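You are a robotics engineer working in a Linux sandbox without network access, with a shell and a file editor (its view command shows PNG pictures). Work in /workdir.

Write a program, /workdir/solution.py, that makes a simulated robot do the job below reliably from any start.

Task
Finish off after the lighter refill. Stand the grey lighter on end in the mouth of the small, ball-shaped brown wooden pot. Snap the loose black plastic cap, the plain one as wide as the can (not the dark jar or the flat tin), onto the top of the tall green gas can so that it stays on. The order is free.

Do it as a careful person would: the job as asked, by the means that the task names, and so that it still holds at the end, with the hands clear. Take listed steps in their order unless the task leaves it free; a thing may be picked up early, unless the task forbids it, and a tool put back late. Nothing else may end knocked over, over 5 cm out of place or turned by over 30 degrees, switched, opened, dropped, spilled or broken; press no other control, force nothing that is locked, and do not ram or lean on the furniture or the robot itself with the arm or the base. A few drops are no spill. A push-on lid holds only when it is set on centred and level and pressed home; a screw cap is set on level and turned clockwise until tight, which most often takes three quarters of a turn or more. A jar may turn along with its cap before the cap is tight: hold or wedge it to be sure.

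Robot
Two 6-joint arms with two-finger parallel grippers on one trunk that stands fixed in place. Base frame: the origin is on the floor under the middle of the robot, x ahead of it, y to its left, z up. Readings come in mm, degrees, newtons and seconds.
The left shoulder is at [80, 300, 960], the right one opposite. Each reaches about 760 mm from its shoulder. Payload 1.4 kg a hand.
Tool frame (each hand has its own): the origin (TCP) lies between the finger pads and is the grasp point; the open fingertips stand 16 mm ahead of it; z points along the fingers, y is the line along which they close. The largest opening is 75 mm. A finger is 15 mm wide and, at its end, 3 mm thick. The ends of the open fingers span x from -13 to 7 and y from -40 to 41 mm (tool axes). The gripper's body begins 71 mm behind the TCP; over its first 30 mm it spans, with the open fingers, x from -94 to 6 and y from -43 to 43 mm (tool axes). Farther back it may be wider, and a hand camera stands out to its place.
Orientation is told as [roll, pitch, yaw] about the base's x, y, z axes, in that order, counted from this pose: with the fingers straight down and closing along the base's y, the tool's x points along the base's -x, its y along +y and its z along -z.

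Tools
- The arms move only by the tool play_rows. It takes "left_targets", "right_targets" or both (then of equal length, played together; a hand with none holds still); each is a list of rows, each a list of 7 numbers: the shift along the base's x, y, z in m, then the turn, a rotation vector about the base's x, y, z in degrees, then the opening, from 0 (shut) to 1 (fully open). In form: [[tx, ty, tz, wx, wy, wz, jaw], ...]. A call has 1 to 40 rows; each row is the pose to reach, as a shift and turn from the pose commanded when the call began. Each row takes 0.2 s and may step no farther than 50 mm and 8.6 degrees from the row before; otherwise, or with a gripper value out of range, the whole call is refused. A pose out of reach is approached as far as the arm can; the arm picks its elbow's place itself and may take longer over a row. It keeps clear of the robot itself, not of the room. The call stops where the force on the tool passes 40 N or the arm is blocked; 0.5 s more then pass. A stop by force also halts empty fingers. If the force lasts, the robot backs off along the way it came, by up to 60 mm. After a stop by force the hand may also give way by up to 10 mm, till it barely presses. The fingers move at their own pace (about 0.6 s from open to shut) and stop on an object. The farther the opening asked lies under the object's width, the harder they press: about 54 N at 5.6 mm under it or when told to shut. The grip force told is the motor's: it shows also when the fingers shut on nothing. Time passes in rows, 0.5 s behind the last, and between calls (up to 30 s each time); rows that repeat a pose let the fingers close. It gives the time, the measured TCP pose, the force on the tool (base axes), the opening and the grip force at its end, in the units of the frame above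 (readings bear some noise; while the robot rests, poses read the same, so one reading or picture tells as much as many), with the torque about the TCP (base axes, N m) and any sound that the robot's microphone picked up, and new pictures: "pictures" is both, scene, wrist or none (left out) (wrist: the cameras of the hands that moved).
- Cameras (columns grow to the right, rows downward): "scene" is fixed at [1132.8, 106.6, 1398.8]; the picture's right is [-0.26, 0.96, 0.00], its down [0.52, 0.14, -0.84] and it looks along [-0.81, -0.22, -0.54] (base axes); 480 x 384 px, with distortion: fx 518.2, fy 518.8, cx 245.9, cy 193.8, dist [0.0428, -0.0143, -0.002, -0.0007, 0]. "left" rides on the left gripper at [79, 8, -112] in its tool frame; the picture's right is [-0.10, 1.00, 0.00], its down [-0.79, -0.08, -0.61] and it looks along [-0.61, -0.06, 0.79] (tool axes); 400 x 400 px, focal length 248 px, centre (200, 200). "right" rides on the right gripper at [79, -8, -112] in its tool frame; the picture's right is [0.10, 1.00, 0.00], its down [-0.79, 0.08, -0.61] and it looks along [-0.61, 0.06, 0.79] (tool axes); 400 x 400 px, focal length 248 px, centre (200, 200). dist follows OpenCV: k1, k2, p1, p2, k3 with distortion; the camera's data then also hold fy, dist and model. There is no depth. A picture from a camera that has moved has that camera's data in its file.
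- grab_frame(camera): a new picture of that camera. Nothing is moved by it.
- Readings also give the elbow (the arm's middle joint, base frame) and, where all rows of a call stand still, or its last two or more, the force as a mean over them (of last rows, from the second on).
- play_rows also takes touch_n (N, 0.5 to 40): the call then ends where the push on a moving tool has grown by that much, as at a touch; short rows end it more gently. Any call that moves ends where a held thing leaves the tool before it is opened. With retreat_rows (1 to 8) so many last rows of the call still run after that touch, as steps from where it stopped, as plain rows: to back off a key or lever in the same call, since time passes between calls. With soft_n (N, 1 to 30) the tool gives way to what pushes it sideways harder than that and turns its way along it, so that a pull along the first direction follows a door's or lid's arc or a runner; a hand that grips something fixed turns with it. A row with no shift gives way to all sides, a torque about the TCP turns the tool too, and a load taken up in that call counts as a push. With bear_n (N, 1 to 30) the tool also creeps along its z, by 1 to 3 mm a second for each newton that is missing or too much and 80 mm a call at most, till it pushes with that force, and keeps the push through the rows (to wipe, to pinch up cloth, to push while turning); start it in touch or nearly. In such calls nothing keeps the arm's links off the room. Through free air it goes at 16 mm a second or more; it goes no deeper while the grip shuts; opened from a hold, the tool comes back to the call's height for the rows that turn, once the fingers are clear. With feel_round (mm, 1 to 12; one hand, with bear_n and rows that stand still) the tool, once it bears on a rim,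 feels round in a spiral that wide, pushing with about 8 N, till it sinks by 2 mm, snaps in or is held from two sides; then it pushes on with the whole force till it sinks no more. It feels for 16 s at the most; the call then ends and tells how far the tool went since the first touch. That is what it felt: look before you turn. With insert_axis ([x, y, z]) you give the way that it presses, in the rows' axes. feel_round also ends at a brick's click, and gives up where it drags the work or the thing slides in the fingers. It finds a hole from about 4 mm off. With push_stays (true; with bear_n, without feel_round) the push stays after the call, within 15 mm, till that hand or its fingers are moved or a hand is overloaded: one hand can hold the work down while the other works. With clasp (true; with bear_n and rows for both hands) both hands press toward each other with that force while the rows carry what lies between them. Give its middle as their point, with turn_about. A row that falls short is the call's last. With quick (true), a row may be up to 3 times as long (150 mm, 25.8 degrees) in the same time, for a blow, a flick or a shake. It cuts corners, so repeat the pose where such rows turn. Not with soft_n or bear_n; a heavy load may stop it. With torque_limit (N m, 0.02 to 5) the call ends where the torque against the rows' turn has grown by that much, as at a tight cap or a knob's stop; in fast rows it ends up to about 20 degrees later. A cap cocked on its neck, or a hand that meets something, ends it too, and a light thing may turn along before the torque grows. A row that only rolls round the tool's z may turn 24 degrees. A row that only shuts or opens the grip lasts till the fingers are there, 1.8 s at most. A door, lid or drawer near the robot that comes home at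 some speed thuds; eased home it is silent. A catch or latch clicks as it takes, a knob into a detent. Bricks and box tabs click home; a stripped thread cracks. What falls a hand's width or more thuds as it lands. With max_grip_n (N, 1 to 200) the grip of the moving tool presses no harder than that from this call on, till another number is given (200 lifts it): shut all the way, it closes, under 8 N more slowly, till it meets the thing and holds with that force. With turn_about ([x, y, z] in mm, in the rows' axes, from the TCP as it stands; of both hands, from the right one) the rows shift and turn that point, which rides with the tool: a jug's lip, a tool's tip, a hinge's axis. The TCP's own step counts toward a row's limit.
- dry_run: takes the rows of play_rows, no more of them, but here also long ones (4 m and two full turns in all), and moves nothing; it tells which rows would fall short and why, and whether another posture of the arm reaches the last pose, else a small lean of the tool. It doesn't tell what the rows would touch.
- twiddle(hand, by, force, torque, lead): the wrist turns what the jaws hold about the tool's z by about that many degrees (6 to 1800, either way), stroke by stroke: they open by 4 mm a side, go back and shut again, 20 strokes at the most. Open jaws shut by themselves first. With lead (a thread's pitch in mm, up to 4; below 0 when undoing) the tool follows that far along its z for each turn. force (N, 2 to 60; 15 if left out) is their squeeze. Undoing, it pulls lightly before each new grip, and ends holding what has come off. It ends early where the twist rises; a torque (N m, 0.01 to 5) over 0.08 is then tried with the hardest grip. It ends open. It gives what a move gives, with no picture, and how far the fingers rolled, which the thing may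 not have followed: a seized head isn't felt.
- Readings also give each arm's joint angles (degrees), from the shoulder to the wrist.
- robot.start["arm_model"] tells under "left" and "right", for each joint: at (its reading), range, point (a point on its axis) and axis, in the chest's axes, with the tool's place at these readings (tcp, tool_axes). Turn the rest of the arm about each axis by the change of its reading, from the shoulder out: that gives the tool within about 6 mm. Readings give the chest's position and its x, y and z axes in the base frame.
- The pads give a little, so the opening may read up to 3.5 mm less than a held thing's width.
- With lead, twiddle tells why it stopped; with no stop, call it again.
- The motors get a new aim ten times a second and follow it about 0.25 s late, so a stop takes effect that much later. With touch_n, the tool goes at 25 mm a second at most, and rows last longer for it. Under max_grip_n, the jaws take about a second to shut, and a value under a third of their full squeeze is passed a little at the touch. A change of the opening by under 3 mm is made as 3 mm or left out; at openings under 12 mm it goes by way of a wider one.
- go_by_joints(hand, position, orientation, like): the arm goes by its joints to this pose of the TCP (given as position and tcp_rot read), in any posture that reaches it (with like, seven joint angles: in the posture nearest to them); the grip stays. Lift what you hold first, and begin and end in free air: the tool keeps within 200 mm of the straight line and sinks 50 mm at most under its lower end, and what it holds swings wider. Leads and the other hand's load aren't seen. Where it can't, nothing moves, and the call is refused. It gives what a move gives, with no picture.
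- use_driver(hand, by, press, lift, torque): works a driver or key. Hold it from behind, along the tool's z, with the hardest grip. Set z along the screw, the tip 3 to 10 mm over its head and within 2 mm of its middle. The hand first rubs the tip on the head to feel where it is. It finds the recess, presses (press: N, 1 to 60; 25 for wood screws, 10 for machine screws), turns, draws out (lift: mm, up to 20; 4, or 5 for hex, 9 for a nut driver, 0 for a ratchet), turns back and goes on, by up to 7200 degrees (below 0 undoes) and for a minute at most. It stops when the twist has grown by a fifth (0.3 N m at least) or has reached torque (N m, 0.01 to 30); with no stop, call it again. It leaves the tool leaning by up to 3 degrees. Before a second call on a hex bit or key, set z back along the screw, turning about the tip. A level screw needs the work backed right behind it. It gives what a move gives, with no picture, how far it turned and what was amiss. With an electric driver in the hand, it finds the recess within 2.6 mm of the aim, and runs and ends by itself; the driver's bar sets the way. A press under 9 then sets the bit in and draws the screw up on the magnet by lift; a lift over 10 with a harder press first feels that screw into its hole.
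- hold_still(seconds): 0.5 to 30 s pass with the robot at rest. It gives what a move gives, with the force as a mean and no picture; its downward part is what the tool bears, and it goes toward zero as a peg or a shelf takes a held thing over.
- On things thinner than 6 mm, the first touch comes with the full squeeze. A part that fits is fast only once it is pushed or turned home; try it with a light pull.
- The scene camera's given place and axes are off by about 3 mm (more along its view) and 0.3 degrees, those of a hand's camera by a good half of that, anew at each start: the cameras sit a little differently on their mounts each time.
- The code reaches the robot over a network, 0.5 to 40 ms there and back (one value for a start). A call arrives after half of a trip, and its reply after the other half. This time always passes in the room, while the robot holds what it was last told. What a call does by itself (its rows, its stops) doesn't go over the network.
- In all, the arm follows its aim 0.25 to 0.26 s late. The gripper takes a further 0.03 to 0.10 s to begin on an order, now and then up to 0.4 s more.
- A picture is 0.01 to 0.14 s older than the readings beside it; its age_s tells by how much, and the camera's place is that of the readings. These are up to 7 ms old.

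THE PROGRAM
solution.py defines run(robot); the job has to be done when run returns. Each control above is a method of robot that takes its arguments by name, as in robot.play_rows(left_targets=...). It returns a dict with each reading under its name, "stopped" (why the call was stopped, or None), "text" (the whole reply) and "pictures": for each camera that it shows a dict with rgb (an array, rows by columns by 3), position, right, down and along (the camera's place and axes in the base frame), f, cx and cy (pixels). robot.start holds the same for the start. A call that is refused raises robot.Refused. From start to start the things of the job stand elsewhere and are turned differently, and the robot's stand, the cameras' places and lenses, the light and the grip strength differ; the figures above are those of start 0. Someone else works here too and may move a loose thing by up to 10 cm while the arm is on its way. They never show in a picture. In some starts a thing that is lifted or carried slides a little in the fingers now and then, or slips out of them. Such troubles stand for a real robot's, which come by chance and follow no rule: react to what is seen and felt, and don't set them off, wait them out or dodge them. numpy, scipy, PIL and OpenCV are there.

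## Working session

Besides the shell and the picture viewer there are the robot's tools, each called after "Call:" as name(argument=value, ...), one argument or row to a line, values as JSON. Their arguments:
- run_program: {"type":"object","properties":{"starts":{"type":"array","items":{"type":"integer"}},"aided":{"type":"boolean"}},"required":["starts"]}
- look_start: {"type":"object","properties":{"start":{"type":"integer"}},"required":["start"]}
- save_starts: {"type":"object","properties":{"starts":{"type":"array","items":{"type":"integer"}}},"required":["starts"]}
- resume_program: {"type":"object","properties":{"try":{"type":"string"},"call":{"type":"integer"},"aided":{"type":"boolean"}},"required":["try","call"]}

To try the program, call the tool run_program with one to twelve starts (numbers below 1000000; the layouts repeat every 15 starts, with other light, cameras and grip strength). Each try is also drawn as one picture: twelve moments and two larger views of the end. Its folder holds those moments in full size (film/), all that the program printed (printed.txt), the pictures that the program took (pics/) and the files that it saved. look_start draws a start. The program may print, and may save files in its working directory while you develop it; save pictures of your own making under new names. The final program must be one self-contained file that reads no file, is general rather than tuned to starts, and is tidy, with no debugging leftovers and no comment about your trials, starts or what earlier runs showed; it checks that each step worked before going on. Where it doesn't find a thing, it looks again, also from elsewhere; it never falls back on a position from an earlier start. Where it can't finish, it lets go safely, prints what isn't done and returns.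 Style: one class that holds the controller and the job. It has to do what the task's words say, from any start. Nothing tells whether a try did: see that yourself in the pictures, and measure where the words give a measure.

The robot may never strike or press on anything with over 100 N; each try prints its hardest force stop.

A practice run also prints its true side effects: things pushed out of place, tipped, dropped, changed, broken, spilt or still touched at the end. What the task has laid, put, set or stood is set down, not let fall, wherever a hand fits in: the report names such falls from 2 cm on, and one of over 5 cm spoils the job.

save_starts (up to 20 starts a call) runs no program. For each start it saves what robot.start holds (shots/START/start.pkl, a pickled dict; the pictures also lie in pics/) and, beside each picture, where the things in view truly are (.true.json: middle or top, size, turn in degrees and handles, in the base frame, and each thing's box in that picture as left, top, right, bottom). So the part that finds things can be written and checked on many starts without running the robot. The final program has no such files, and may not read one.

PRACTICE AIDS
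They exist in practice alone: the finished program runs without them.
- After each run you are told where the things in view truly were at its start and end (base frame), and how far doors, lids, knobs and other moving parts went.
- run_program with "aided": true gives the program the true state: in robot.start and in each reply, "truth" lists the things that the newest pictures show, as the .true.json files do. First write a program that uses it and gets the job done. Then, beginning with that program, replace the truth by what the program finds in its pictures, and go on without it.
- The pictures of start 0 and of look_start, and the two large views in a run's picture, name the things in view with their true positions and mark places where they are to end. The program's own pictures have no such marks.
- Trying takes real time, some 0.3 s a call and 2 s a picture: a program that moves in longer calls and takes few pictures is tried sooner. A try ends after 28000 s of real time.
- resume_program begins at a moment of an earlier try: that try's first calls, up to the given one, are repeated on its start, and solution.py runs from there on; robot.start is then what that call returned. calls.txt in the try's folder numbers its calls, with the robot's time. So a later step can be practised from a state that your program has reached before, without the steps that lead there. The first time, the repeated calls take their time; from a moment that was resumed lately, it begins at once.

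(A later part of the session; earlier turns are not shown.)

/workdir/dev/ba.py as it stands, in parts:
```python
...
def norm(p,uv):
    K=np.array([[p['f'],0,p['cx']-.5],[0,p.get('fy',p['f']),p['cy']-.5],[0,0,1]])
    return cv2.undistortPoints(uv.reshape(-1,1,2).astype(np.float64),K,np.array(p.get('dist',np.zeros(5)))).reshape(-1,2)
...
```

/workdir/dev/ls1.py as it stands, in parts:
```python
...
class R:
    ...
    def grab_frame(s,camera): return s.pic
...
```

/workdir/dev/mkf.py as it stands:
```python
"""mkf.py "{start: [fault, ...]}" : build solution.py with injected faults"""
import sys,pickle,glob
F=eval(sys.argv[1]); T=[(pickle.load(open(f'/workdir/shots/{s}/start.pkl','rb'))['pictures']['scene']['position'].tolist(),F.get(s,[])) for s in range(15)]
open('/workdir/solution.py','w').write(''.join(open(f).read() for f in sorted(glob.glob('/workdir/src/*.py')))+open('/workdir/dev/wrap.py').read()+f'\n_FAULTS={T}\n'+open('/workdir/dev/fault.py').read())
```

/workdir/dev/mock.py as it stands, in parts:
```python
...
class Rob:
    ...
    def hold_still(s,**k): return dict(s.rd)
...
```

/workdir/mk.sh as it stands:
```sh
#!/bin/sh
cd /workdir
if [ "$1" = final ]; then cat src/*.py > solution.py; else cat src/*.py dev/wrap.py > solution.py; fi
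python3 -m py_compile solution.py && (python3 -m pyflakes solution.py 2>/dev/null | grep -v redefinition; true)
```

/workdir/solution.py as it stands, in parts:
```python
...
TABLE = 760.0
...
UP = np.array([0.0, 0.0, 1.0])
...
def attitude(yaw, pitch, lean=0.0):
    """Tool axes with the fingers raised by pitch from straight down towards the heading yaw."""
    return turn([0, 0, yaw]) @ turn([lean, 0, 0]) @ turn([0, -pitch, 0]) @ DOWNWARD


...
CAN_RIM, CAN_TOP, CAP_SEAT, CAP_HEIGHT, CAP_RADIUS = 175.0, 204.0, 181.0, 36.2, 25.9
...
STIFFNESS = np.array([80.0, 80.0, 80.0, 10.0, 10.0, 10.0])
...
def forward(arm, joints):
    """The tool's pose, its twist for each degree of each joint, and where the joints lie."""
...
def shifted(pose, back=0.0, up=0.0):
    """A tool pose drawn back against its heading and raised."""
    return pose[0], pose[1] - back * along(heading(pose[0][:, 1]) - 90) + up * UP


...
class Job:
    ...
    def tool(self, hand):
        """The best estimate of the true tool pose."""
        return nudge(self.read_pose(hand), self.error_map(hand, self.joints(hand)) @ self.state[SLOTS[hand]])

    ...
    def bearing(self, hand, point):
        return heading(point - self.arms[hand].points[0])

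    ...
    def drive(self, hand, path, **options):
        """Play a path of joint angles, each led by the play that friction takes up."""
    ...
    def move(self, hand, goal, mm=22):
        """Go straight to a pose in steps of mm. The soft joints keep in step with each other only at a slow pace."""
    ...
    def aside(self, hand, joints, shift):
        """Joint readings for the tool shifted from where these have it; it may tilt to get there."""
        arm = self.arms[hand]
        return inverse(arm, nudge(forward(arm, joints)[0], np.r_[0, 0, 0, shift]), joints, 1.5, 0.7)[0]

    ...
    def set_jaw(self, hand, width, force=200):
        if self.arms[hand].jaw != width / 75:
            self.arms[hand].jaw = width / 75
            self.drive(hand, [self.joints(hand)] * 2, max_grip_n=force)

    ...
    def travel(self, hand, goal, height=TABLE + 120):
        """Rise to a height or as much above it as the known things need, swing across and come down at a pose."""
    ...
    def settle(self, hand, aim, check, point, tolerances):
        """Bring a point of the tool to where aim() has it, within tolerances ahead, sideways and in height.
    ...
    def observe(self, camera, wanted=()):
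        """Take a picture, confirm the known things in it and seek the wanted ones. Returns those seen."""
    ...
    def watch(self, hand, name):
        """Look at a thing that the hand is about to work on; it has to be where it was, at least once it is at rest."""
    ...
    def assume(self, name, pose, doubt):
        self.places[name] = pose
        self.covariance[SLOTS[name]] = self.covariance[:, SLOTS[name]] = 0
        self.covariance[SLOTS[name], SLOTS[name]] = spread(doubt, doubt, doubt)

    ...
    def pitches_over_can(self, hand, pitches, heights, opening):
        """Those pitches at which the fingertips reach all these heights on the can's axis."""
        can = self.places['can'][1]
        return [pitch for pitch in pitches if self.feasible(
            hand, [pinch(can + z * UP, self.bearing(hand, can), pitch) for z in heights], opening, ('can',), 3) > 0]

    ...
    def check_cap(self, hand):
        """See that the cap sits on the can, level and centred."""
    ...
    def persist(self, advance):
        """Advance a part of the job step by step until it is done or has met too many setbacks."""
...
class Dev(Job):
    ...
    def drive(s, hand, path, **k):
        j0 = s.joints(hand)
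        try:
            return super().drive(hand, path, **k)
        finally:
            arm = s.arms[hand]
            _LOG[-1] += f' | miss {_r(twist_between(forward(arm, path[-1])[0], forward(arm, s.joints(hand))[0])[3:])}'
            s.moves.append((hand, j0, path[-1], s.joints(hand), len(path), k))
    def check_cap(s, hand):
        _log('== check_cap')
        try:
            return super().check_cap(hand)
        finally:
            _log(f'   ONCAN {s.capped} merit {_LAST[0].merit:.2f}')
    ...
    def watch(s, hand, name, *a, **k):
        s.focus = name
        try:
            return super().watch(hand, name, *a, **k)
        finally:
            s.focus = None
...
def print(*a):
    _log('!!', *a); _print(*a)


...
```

Call:
run_program(
  starts=[10,11],
  aided=true,
)

```text
start 10: the program ran to its end; ended at 203 s after 117 calls; force stops 0; side effects: none; picture: runs/040_start10/film.png
truly, at the start (base frame, mm): pocket lighter middle [478.0, 95.0, 768.0], turned -85.0 degrees; small wooden pot middle [570.0, -241.0, 784.0], turned -122.0 degrees; butane can middle [499.0, 163.0, 857.0], turned -75.0 degrees; square file middle [433.0, 317.0, 763.0], turned -65.0 degrees; mechanical pencil middle [499.0, 269.0, 764.0], turned -48.0 degrees; steel micro spatula middle [465.0, 205.0, 762.0], turned 6.0 degrees; stubby screwdriver middle [562.0, 271.0, 770.0], turned 14.0 degrees; ballpoint pen middle [566.0, 265.0, 765.0], turned -94.0 degrees; thick filling nozzle middle [450.0, 128.0, 767.0], turned 0.0 degrees; clipper lever middle [604.0, 341.0, 767.0], turned to -0.0 degrees (shut 0.0, open 360.0); splitter lead middle [580.0, 192.0, 764.0]; nail clipper middle [605.0, 343.0, 765.0], turned -109.0 degrees;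 splitter socket middle [552.0, 147.0, 765.0], turned 82.0 degrees; chewing gum pack middle [617.0, 284.0, 764.0], turned -39.0 degrees; splitter lead middle [588.0, 188.0, 764.0]; splitter socket middle [565.0, 145.0, 765.0], turned 88.0 degrees
truly, at the end (base frame, mm): pocket lighter middle [570.0, -240.0, 804.0], turned -78.0 degrees; small wooden pot middle [570.0, -241.0, 784.0], turned -122.0 degrees; butane can middle [499.0, 162.0, 857.0], turned -75.0 degrees; can cap middle [499.0, 162.0, 959.0], turned 7.0 degrees; square file middle [433.0, 317.0, 763.0], turned -65.0 degrees; spark wheel middle [570.0, -242.0, 843.0], turned to 0.0 degrees (shut 0.0, open 360.0); mechanical pencil middle [499.0, 269.0, 764.0], turned -48.0 degrees; stubby screwdriver middle [562.0, 271.0, 770.0], turned 14.0 degrees; ballpoint pen middle [566.0, 265.0, 765.0], turned -94.0 degrees; paper tissue strip middle [480.0, 76.0, 761.0], its own corners [[427.0, -93.0, 760.0], [523.0, -93.0, 760.0], [545.0, 245.0, 771.0], [441.0, 229.0, 763.0]], 100% lying open; splitter socket middle [552.0, 147.0, 765.0], turned 82.0 degrees; splitter lead middle [580.0, 192.0, 764.0]; push pin middle [488.0, 54.0, 765.0], turned 76.0 degrees; splitter socket middle [565.0, 145.0, 765.0], turned 88.0 degrees; splitter lead middle [588.0, 188.0, 764.0]; thin gold ring middle [583.0, 168.0, 762.0], turned 19.0 degrees
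truly, parts that move: clipper lever turns from 0 (shut) to 360 (open) degrees: -0 at the start, -0 to -0 on the way, -0 at the end; gas lever slides from 0 (shut) to 3 (open) mm: -0 at the start, -0 to -0 on the way, -0 at the end; spark wheel turns from 0 (shut) to 360 (open) degrees: 0 at the start, 0 to 0 on the way, 0 at the end; torch button slides from 0 (shut) to 2 (open) mm: -0 at the start, -0 to -0 on the way, -0 at the end; valve stem slides from 0 (shut) to 2 (open) mm: -0 at the start, -0 to -0 on the way, -0 at the end
Setback: the lighter is not where it was.
Setback: the pot is not where it was.
Setback: the cap is not where it was.
Setback: the can is not where it was.
t 202.7 calls 117 pics 49 cpu 28

start 11: the program ran to its end; ended at 178 s after 106 calls; force stops 0; side effects: none; picture: runs/040_start11/film.png
truly, at the start (base frame, mm): pocket lighter middle [478.0, 45.0, 768.0], turned -85.0 degrees; small wooden pot middle [546.0, -257.0, 784.0], turned 24.0 degrees; butane can middle [499.0, 113.0, 857.0], turned -75.0 degrees; square file middle [433.0, 267.0, 763.0], turned -65.0 degrees; mechanical pencil middle [499.0, 219.0, 764.0], turned -48.0 degrees; steel micro spatula middle [465.0, 155.0, 762.0], turned 6.0 degrees; stubby screwdriver middle [562.0, 221.0, 770.0], turned 14.0 degrees; ballpoint pen middle [566.0, 215.0, 765.0], turned -94.0 degrees; clipper lever middle [604.0, 291.0, 767.0], turned to -0.0 degrees (shut 0.0, open 360.0); nail clipper middle [605.0, 293.0, 765.0], turned -109.0 degrees; brass spacer middle [618.0, 331.0, 764.0], turned 16.0 degrees; thick filling nozzle middle [450.0, 78.0, 767.0], turned 0.0 degrees; chewing gum pack middle [617.0, 234.0, 764.0], turned -39.0 degrees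; splitter lead middle [580.0, 142.0, 764.0]; splitter lead middle [588.0, 138.0, 764.0]; splitter socket middle [552.0, 97.0, 765.0], turned 82.0 degrees
truly, at the end (base frame, mm): pocket lighter middle [546.0, -257.0, 804.0], turned -82.0 degrees; small wooden pot middle [546.0, -257.0, 784.0], turned 24.0 degrees; butane can middle [499.0, 113.0, 857.0], turned -75.0 degrees; can cap middle [499.0, 113.0, 959.0], turned 13.0 degrees; square file middle [433.0, 267.0, 763.0], turned -65.0 degrees; mechanical pencil middle [499.0, 219.0, 764.0], turned -48.0 degrees; stubby screwdriver middle [562.0, 221.0, 770.0], turned 14.0 degrees; ballpoint pen middle [566.0, 215.0, 765.0], turned -94.0 degrees; clipper lever middle [604.0, 291.0, 767.0], turned to -0.0 degrees (shut 0.0, open 360.0); paper tissue strip middle [479.0, 29.0, 762.0], its own corners [[425.0, -136.0, 760.0], [520.0, -138.0, 760.0], [544.0, 195.0, 771.0], [440.0, 179.0, 763.0]], 100% lying open; splitter lead middle [580.0, 142.0, 764.0]; nail clipper middle [605.0, 293.0, 765.0], turned -109.0 degrees; splitter socket middle [552.0, 97.0, 765.0], turned 82.0 degrees; splitter lead middle [588.0, 138.0, 764.0]; chewing gum pack middle [617.0, 234.0, 764.0], turned -39.0 degrees; splitter socket middle [565.0, 95.0, 765.0], turned 88.0 degrees
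truly, parts that move: clipper lever turns from 0 (shut) to 360 (open) degrees: -0 at the start, -0 to -0 on the way, -0 at the end; gas lever slides from 0 (shut) to 3 (open) mm: -0 at the start, -0 to -0 on the way, -0 at the end; spark wheel turns from 0 (shut) to 360 (open) degrees: 0 at the start, 0 to 0 on the way, 0 at the end; valve stem slides from 0 (shut) to 2 (open) mm: -0 at the start, -0 to -0 on the way, -0 at the end; torch button slides from 0 (shut) to 2 (open) mm: -0 at the start, -0 to -0 on the way, -0 at the end
Setback: the can is not where it was.
Setback: the can is not where it was.
t 177.7 calls 106 pics 44 cpu 24
```

```bash
cd /workdir; grep -A5 "FAULT" runs/040_start11/log.txt | grep -v "^#\|grip" | cut -c1-170; ./mk.sh final; python3 - <<'E'
import ast,re
s=open('/workdir/solution.py').read(); t=ast.parse(s)
print(len(s.splitlines()),'lines; longest',max(map(len,s.splitlines())),'; classes',[n.name for n in t.body if isinstance(n,ast.ClassDef)])
print([l for l in s.splitlines() if len(l)>120])
print(re.findall(r'open\(|pickle|truth|_log|start \d|TODO',s))
defs=[n.name for n in ast.walk(t) if isinstance(n,ast.FunctionDef)]+[x.id for n in t.body if isinstance(n,ast.Assign) for tg in n.targets for x in ast.walk(tg) if isinstance(x,ast.Name)]
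print('unused',[d for d in defs if len(re.findall(r'\b'+d+r'\b',s))<2])
print([l.strip() for l in s.splitlines() if '#' in l])
E
```

```text
!! FAULT ('shift', 'fetch_lighter2', 1, 'lighter', (12, 10, 10))
   [28 right] track lighter NO merit 0.33 m 0.36 sh 1.00 sur 4.1 tw [-3.2, -6.2, 2.0] at [463.1, -269.8, 767.3] hd 99.8 err [-3.9, 6.2] true [467.0, -276.0, 767.0] tilt 9
   [30 right] track lighter ok merit 0.95 m 0.95 sh 1.00 sur 1.9 tw [-10.0, -7.3, 1.7] at [460.7, -276.3, 767.3] hd 91.0 err [-6.3, -0.3] true [467.0, -276.0, 767.0] tilt
--
!! FAULT ('shift', 'stand_lighter1', 1, 'pot', (-14, 9, 0))
   [45 right] track pot NO merit 0.40 m 0.47 sh 0.59 sur 4.3 tw [-6.6, -10.3, 7.3] at [525.4, -247.7, 785.0] err [-20.6, 9.3] true [546.0, -257.0, 784.0] tilt 0
--
!! FAULT ('shift', 'fetch_cap1', 3, 'cap', (12, 10, 0))
   [64 left] track cap ok merit 0.99 m 0.99 sh 1.00 sur 3.3 tw [-7.7, -17.1, 8.4] at [603.4, -40.9, 778.5] err [3.4, 9.1] true [600.0, -50.0, 778.0] tilt 0
   [66 left] track cap ok merit 0.98 m 0.98 sh 1.00 sur 1.4 tw [-1.6, -2.1, 1.8] at [603.1, -41.7, 778.5] err [3.1, 8.3] true [600.0, -50.0, 778.0] tilt 0
--
!! FAULT ('shift', 'seat_cap1', 1, 'can', (-10, -12, 0))
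   [74 left] track can NO merit 0.21 m 0.24 sh 0.50 sur 4.3 tw [7.1, 16.9, 2.9] at [480.7, 99.1, 869.0] err [-18.3, -13.9] true [499.0, 113.0, 857.0] tilt 0
   [74 left] search can ok merit 0.82 m 0.82 sh 0.50 sur 0.6 tw [3.4, -4.2, -2.3] at [501.1, 117.1, 869.0] err [2.1, 4.1] true [499.0, 113.0, 857.0] tilt 0
--
!! FAULT ('shift', 'press_cap1', 1, 'can', (-20, 40, 0))
== check_cap
   [91 left] track can NO merit 0.28 m 0.28 sh 0.75 sur 3.5 tw [-5.2, -11.6, -7.0] at [478.4, 154.6, 869.0] err [-20.6, 41.6] true [499.0, 113.0, 857.0] tilt 0
   [91 left] search can ok merit 0.76 m 0.76 sh 0.91 sur 0.6 tw [-12.3, 3.5, -1.2] at [500.0, 113.8, 869.0] err [1.0, 0.8] true [499.0, 113.0, 857.0] tilt 0
1297 lines; longest 120 ; classes ['Job']
[]
[]
unused ['__init__']
['LAMP = np.array([385.0, 340.0])  # the desk lamp stands beyond this corner', '# Geometry', '# Shapes. Each has its origin in the middle of its foot and its z along its axis.', '# Vision', '# Kinematics', "'lighter': (13, LIGHTER_LENGTH), 'torch': (12, 116)}  # radius and length", 'PRESSES = [(15, 1), (17, 1), (19, 2), (21, 2), (23, 3)]  # newtons, and rows for which they last', 'self.potted = self.capped = self.snapped = False  # the first two only until a look shows otherwise', '# Where the hands are', '# Moving', '# Looking', "if name == 'torch':  # a plain rod's outline can slip along itself", '# Grasping', '# The cap', 'self.capped = True  # it may be on the can after all', '# The lighter', '# The whole job']
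```

```bash
cd /workdir; rm -rf keep/src_040; cp -r src keep/src_040; cp solution.py keep/final_040.py
cat > dev/mkx.py <<'E'
"""mkx.py "{name:(gap,[forces])}" n : aided repeated-tap experiment (cap only)"""
import sys,glob
open('/workdir/solution.py','w').write(''.join(open(f).read() for f in sorted(glob.glob('/workdir/src/*.py')))+f'\nVARIANTS={sys.argv[1]}\nCOUNT={sys.argv[2]}\n'+'''
class X(Job):
    def truth(self):
        T={t['name']:t for t in self.robot.grab_frame(camera='scene')['truth']}
        return np.array(T['paper tissue strip']['own_corners'])[:,:2],np.array(T['butane can']['centre'][:2]),T['butane can']['yaw']
    def press_cap(self):
        can, top, hand = self.places['can'][1], CAP_SEAT + CAP_HEIGHT, 'left'
        pitch = self.pitches_over_can(hand, range(16, 62, 3), (top + 1, top + 26), 0)[0]
        axes, tip = attitude(self.bearing(hand, can), pitch), np.array([5.0, 0.0, 16.0])
        over=lambda h:(axes, self.places['can'][1] + (top + h) * UP - axes @ tip)
        check=lambda:self.watch(hand,'can')
        self.travel(hand, shifted(over(25), 30), TABLE + 240); self.check_cap(hand); self.set_jaw(hand, 0); self.move(hand, over(18), mm=12)
        names=list(VARIANTS); k0=int(abs(self.robot.start['pictures']['scene']['position'][0]*10)); a=self.truth(); out=[]
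        try:
            for k in range(COUNT):
                name=names[(k+k0)%len(names)]; gap,forces=VARIANTS[name]; was=self.snapped
                self.assume('can',self.places['can'],4); check(); self.move(hand, over(5), mm=6); self.settle(hand, lambda: over(5), check, tip, (2.5, 2, 2.5))
                clear=self.joints(hand)
                if gap<5: self.move(hand, over(gap), mm=2)
                joints, here = self.joints(hand), self.tool(hand)
                jacobian = forward(self.arms[hand], joints)[1]
                sink = np.degrees(jacobian[5] + np.radians(np.cross(jacobian[:3].T, here[0] @ tip))[:, 2]) / 1000
                self.drive(hand, [joints - np.degrees(sink * f / STIFFNESS) for f in forces] + [clear, self.aside(hand, clear, 12 * UP)], quick=True)
                self.robot.hold_still(seconds=1); b=self.truth()
                out.append(f'{name}{"" if was else "!" if self.snapped else "?"} {np.linalg.norm(a[0]-b[0],axis=1).max():.0f}/{np.linalg.norm(a[1]-b[1]):.0f}/{abs(b[2]-a[2]):.0f}'); a=b
        except Exception as e: out.append(repr(e))
        print('; '.join(out)); self.snapped=True
    def run(self):
        self.observe('scene', ['can', 'pot', 'cap', 'torch']); self.persist(self.advance_cap)
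def run(robot): X(robot).run()
''')
E
python3 dev/mkx.py "dict(A=(5,[6,15]),B=(-1,[15]),C=(-1,[5,13]),D=(-1,[4,8,12]))" 16
```

```text
(no output)
```

Call:
run_program(
  starts=[1,2,13,5],
  aided=true,
)

```text
start 1: the program ran to its end; ended at 198 s after 162 calls; force stops 0; side effects: none; picture: runs/041_start1/film.png
truly, at the start (base frame, mm): pocket lighter middle [478.0, 45.0, 768.0], turned -85.0 degrees; small wooden pot middle [586.0, -285.0, 784.0], turned -130.0 degrees; butane can middle [499.0, 113.0, 857.0], turned -75.0 degrees; square file middle [433.0, 267.0, 763.0], turned -65.0 degrees; mechanical pencil middle [499.0, 219.0, 764.0], turned -48.0 degrees; steel micro spatula middle [465.0, 155.0, 762.0], turned 6.0 degrees; stubby screwdriver middle [562.0, 221.0, 770.0], turned 14.0 degrees; ballpoint pen middle [566.0, 215.0, 765.0], turned -94.0 degrees; clipper lever middle [604.0, 291.0, 767.0], turned to -0.0 degrees (shut 0.0, open 360.0); nail clipper middle [605.0, 293.0, 765.0], turned -109.0 degrees; brass spacer middle [618.0, 331.0, 764.0], turned 16.0 degrees; thick filling nozzle middle [450.0, 78.0, 767.0], turned 0.0 degrees; chewing gum pack middle [617.0, 234.0, 764.0], turned -39.0 degrees; splitter lead middle [580.0, 142.0, 764.0]; splitter lead middle [588.0, 138.0, 764.0]; splitter socket middle [552.0, 97.0, 765.0], turned 82.0 degrees
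truly, at the end (base frame, mm): pocket lighter middle [482.0, 48.0, 768.0], turned -91.0 degrees; small wooden pot middle [586.0, -285.0, 784.0], turned -130.0 degrees; butane can middle [513.0, 110.0, 857.0], turned -84.0 degrees; can cap middle [515.0, 111.0, 959.0], turned 18.0 degrees; torch tail cap middle [665.0, 17.0, 872.0], turned -90.0 degrees; torch button middle [665.0, 4.0, 853.0], slid to -0.0 (shut 0.0, open 2.0); splitter socket middle [552.0, 97.0, 765.0], turned 82.0 degrees; splitter socket middle [565.0, 95.0, 765.0], turned 88.0 degrees; splitter lead middle [580.0, 142.0, 764.0]; thin gold ring middle [583.0, 118.0, 762.0], turned 19.0 degrees; splitter lead middle [588.0, 138.0, 764.0]; paper tissue strip middle [482.0, 28.0, 763.0], its own corners [[432.0, -127.0, 760.0], [528.0, -128.0, 760.0], [531.0, 170.0, 772.0], [435.0, 138.0, 771.0]], 87% lying open; gold cluster ring middle [599.0, 108.0, 763.0], turned 53.0 degrees; upper ear cup middle [681.0, 150.0, 807.0], turned to -0.0 degrees (shut 0.0, open 60.0); stubby screwdriver middle [562.0, 221.0, 770.0], turned 14.0 degrees; gold signet ring middle [618.0, 109.0, 763.0], turned -91.0 degrees
truly, parts that move: clipper lever turns from 0 (shut) to 360 (open) degrees: -0 at the start, -0 to -0 on the way, -0 at the end; valve stem slides from 0 (shut) to 2 (open) mm: -0 at the start, -0 to -0 on the way, -0 at the end; torch button slides from 0 (shut) to 2 (open) mm: -0 at the start, -0 to -0 on the way, -0 at the end; upper ear cup turns from 0 (shut) to 60 (open) degrees: -0 at the start, -0 to -0 on the way, -0 at the end
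C? 13/5/9; D? 13/2/1; A! 4/1/0; B 16/6/3; C 1/1/3; D 1/0/0; A 8/1/2; B 16/5/18; C 7/2/1; D 7/9/10; A 7/3/0; B 12/2/4; C 7/2/0; D 13/3/2; A 7/6/0; B 0/0/0

start 2: the program ran to its end; ended at 231 s after 192 calls; force stops 0; side effects: none; picture: runs/041_start2/film.png
truly, at the start (base frame, mm): pocket lighter middle [478.0, -5.0, 768.0], turned -85.0 degrees; small wooden pot middle [581.0, -265.0, 784.0], turned 71.0 degrees; butane can middle [499.0, 63.0, 857.0], turned -75.0 degrees; square file middle [433.0, 217.0, 763.0], turned -65.0 degrees; mechanical pencil middle [499.0, 169.0, 764.0], turned -48.0 degrees; steel micro spatula middle [465.0, 105.0, 762.0], turned 6.0 degrees; push pin middle [488.0, -47.0, 765.0], turned 76.0 degrees; stubby screwdriver middle [562.0, 171.0, 770.0], turned 14.0 degrees; can cap middle [600.0, -100.0, 778.0], turned 0.0 degrees; ballpoint pen middle [566.0, 165.0, 765.0], turned -94.0 degrees; paper tissue strip middle [480.0, -24.0, 761.0], its own corners [[427.0, -193.0, 760.0], [523.0, -193.0, 760.0], [545.0, 145.0, 771.0], [441.0, 129.0, 763.0]], 100% lying open; clipper lever middle [604.0, 241.0, 767.0], turned to -0.0 degrees (shut 0.0, open 360.0); thick filling nozzle middle [450.0, 28.0, 767.0], turned 0.0 degrees; nail clipper middle [605.0, 243.0, 765.0], turned -109.0 degrees; brass spacer middle [618.0, 281.0, 764.0], turned 16.0 degrees; chewing gum pack middle [617.0, 184.0, 764.0], turned -39.0 degrees
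truly, at the end (base frame, mm): pocket lighter middle [474.0, -2.0, 768.0], turned -90.0 degrees; small wooden pot middle [581.0, -265.0, 784.0], turned 71.0 degrees; butane can middle [498.0, 64.0, 857.0], turned -106.0 degrees; can cap middle [497.0, 64.0, 959.0], turned -39.0 degrees; torch tail cap middle [665.0, -33.0, 872.0], turned -90.0 degrees; splitter socket middle [552.0, 47.0, 765.0], turned 82.0 degrees; splitter socket middle [565.0, 45.0, 765.0], turned 88.0 degrees; torch button middle [665.0, -46.0, 853.0], slid to -0.0 (shut 0.0, open 2.0); paper tissue strip middle [483.0, -22.0, 763.0], its own corners [[412.0, -180.0, 760.0], [507.0, -189.0, 760.0], [569.0, 114.0, 777.0], [471.0, 123.0, 783.0]], 97% lying open; splitter lead middle [580.0, 92.0, 764.0]; thin gold ring middle [583.0, 68.0, 762.0], turned 19.0 degrees; splitter lead middle [588.0, 88.0, 764.0]; stubby screwdriver middle [562.0, 171.0, 770.0], turned 14.0 degrees; mechanical pencil middle [499.0, 169.0, 764.0], turned -48.0 degrees; push pin middle [489.0, -41.0, 765.0], turned 15.0 degrees; gold cluster ring middle [599.0, 58.0, 763.0], turned 53.0 degrees
truly, parts that move: clipper lever turns from 0 (shut) to 360 (open) degrees: -0 at the start, -0 to -0 on the way, -0 at the end; valve stem slides from 0 (shut) to 2 (open) mm: -0 at the start, -0 to -0 on the way, -0 at the end; torch button slides from 0 (shut) to 2 (open) mm: -0 at the start, -0 to -0 on the way, -0 at the end
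Setback: the way to the cap is blocked.
C! 1/1/1; D 22/6/1; A 1/0/0; B 1/0/0; C 0/1/0; D 4/2/6; A 3/1/5; B 7/6/13; C 3/0/0; D 7/2/6; A 0/0/0; B 0/0/0; C 1/0/0; D 2/1/1; A 0/0/0; B 1/0/0

start 13: the program ran to its end; ended at 116 s after 98 calls; force stops 0; side effects: ring box tipped; torch tipped; butane can tipped; butane can/cap tipped; ring box was pushed out of place; torch was pushed out of place; picture: runs/041_start13/film.png
truly, at the start (base frame, mm): pocket lighter middle [528.0, 95.0, 768.0], turned -85.0 degrees; small wooden pot middle [636.0, -224.0, 784.0], turned 173.0 degrees; butane can middle [549.0, 163.0, 857.0], turned -75.0 degrees; square file middle [483.0, 317.0, 763.0], turned -65.0 degrees; steel micro spatula middle [515.0, 205.0, 762.0], turned 6.0 degrees; mechanical pencil middle [549.0, 269.0, 764.0], turned -48.0 degrees; stubby screwdriver middle [612.0, 271.0, 770.0], turned 14.0 degrees; thick filling nozzle middle [500.0, 128.0, 767.0], turned 0.0 degrees; ballpoint pen middle [616.0, 265.0, 765.0], turned -94.0 degrees; splitter lead middle [630.0, 192.0, 764.0]; clipper lever middle [654.0, 341.0, 767.0], turned to -0.0 degrees (shut 0.0, open 360.0); paper tissue strip middle [530.0, 76.0, 761.0], its own corners [[477.0, -93.0, 760.0], [573.0, -93.0, 760.0], [595.0, 245.0, 771.0], [491.0, 229.0, 763.0]], 100% lying open; nail clipper middle [655.0, 343.0, 765.0], turned -109.0 degrees; splitter lead middle [638.0, 188.0, 764.0]; chewing gum pack middle [667.0, 284.0, 764.0], turned -39.0 degrees; thin gold ring middle [633.0, 168.0, 762.0], turned 19.0 degrees
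truly, at the end (base frame, mm): pocket lighter middle [527.0, 96.0, 768.0], turned -86.0 degrees; small wooden pot middle [636.0, -224.0, 784.0], turned 173.0 degrees; butane can middle [629.0, 125.0, 786.0], turned -105.0 degrees; thick filling nozzle middle [502.0, 133.0, 765.0], turned -57.0 degrees; splitter socket middle [613.0, 168.0, 765.0], turned 88.0 degrees; splitter socket middle [627.0, 164.0, 765.0], turned 97.0 degrees; paper tissue strip middle [529.0, 76.0, 764.0], its own corners [[503.0, -93.0, 760.0], [597.0, -79.0, 760.0], [557.0, 239.0, 787.0], [466.0, 200.0, 785.0]], 96% lying open; thin gold ring middle [637.0, 181.0, 762.0], turned -4.0 degrees; gold cluster ring middle [649.0, 158.0, 763.0], turned 53.0 degrees; splitter lead middle [638.0, 213.0, 763.0]; stubby screwdriver middle [612.0, 271.0, 770.0], turned 14.0 degrees; splitter lead middle [646.0, 206.0, 764.0]; wrapped plaster middle [626.0, 94.0, 760.0], its own corners [[599.0, 56.0, 760.0], [669.0, 109.0, 760.0], [669.0, 109.0, 760.0], [587.0, 80.0, 761.0]], 100% lying open; mechanical pencil middle [549.0, 269.0, 764.0], turned -48.0 degrees; gold signet ring middle [669.0, 158.0, 763.0], turned -91.0 degrees; ballpoint pen middle [616.0, 265.0, 765.0], turned -94.0 degrees
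truly, parts that move: clipper lever turns from 0 (shut) to 360 (open) degrees: -0 at the start, -0 to -0 on the way, -0 at the end; valve stem slides from 0 (shut) to 2 (open) mm: -0 at the start, -0 to -0 on the way, -0 at the end; torch button slides from 0 (shut) to 2 (open) mm: -0 at the start, -0 to -0 on the way, -0 at the end; upper ear cup turns from 0 (shut) to 60 (open) degrees: -0 at the start, -0 to -0 on the way, -0 at the end
Setback: the way to the cap is blocked.
C! 0/0/0; D 4/1/1; A 7/2/1; B 14/5/9; C 2/0/1; D 34/83/20; RuntimeError('the can is not where it was')

start 5: the program ran to its end; ended at 197 s after 169 calls; force stops 0; side effects: none; picture: runs/041_start5/film.png
truly, at the start (base frame, mm): pocket lighter middle [478.0, 45.0, 768.0], turned -85.0 degrees; small wooden pot middle [723.0, -156.0, 784.0], turned -59.0 degrees; butane can middle [499.0, 113.0, 857.0], turned -75.0 degrees; square file middle [433.0, 267.0, 763.0], turned -65.0 degrees; mechanical pencil middle [499.0, 219.0, 764.0], turned -48.0 degrees; steel micro spatula middle [465.0, 155.0, 762.0], turned 6.0 degrees; stubby screwdriver middle [562.0, 221.0, 770.0], turned 14.0 degrees; ballpoint pen middle [566.0, 215.0, 765.0], turned -94.0 degrees; clipper lever middle [604.0, 291.0, 767.0], turned to -0.0 degrees (shut 0.0, open 360.0); nail clipper middle [605.0, 293.0, 765.0], turned -109.0 degrees; brass spacer middle [618.0, 331.0, 764.0], turned 16.0 degrees; chewing gum pack middle [617.0, 234.0, 764.0], turned -39.0 degrees; thick filling nozzle middle [450.0, 78.0, 767.0], turned 0.0 degrees; splitter lead middle [580.0, 142.0, 764.0]; splitter lead middle [588.0, 138.0, 764.0]; splitter socket middle [552.0, 97.0, 765.0], turned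 82.0 degrees
truly, at the end (base frame, mm): pocket lighter middle [478.0, 49.0, 768.0], turned -86.0 degrees; small wooden pot middle [723.0, -156.0, 784.0], turned -59.0 degrees; butane can middle [503.0, 112.0, 857.0], turned -68.0 degrees; can cap middle [502.0, 113.0, 959.0], turned 17.0 degrees; torch tail cap middle [665.0, 17.0, 872.0], turned -90.0 degrees; splitter socket middle [552.0, 97.0, 765.0], turned 82.0 degrees; splitter socket middle [565.0, 95.0, 765.0], turned 88.0 degrees; paper tissue strip middle [481.0, 29.0, 763.0], its own corners [[418.0, -130.0, 760.0], [513.0, -135.0, 760.0], [559.0, 159.0, 762.0], [461.0, 174.0, 781.0]], 94% lying open; splitter lead middle [580.0, 142.0, 764.0]; push pin middle [492.0, 24.0, 765.0], turned -97.0 degrees; thin gold ring middle [583.0, 118.0, 762.0], turned 19.0 degrees; splitter lead middle [588.0, 138.0, 764.0]; gold cluster ring middle [599.0, 108.0, 763.0], turned 53.0 degrees; stubby screwdriver middle [562.0, 221.0, 770.0], turned 14.0 degrees; mechanical pencil middle [499.0, 219.0, 764.0], turned -48.0 degrees; wrapped plaster middle [570.0, 38.0, 760.0], its own corners [[549.0, -4.0, 760.0], [611.0, 58.0, 760.0], [611.0, 58.0, 760.0], [533.0, 18.0, 761.0]], 100% lying open
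truly, parts that move: clipper lever turns from 0 (shut) to 360 (open) degrees: -0 at the start, -0 to -0 on the way, -0 at the end; valve stem slides from 0 (shut) to 2 (open) mm: -0 at the start, -0 to -0 on the way, -0 at the end; torch button slides from 0 (shut) to 2 (open) mm: -0 at the start, -0 to -0 on the way, -0 at the end; ring box lid turns from 0 (shut) to 100 (open) degrees: -0 at the start, -0 to -0 on the way, -0 at the end
D? 8/1/0; A! 1/0/0; B 2/1/2; C 0/0/0; D 6/5/1; A 30/7/4; B 3/0/0; C 4/2/0; D 3/2/1; A 1/1/0; B 7/1/1; C 5/2/1; D 0/0/0; A 0/0/0; B 1/0/0; C 4/1/1
```

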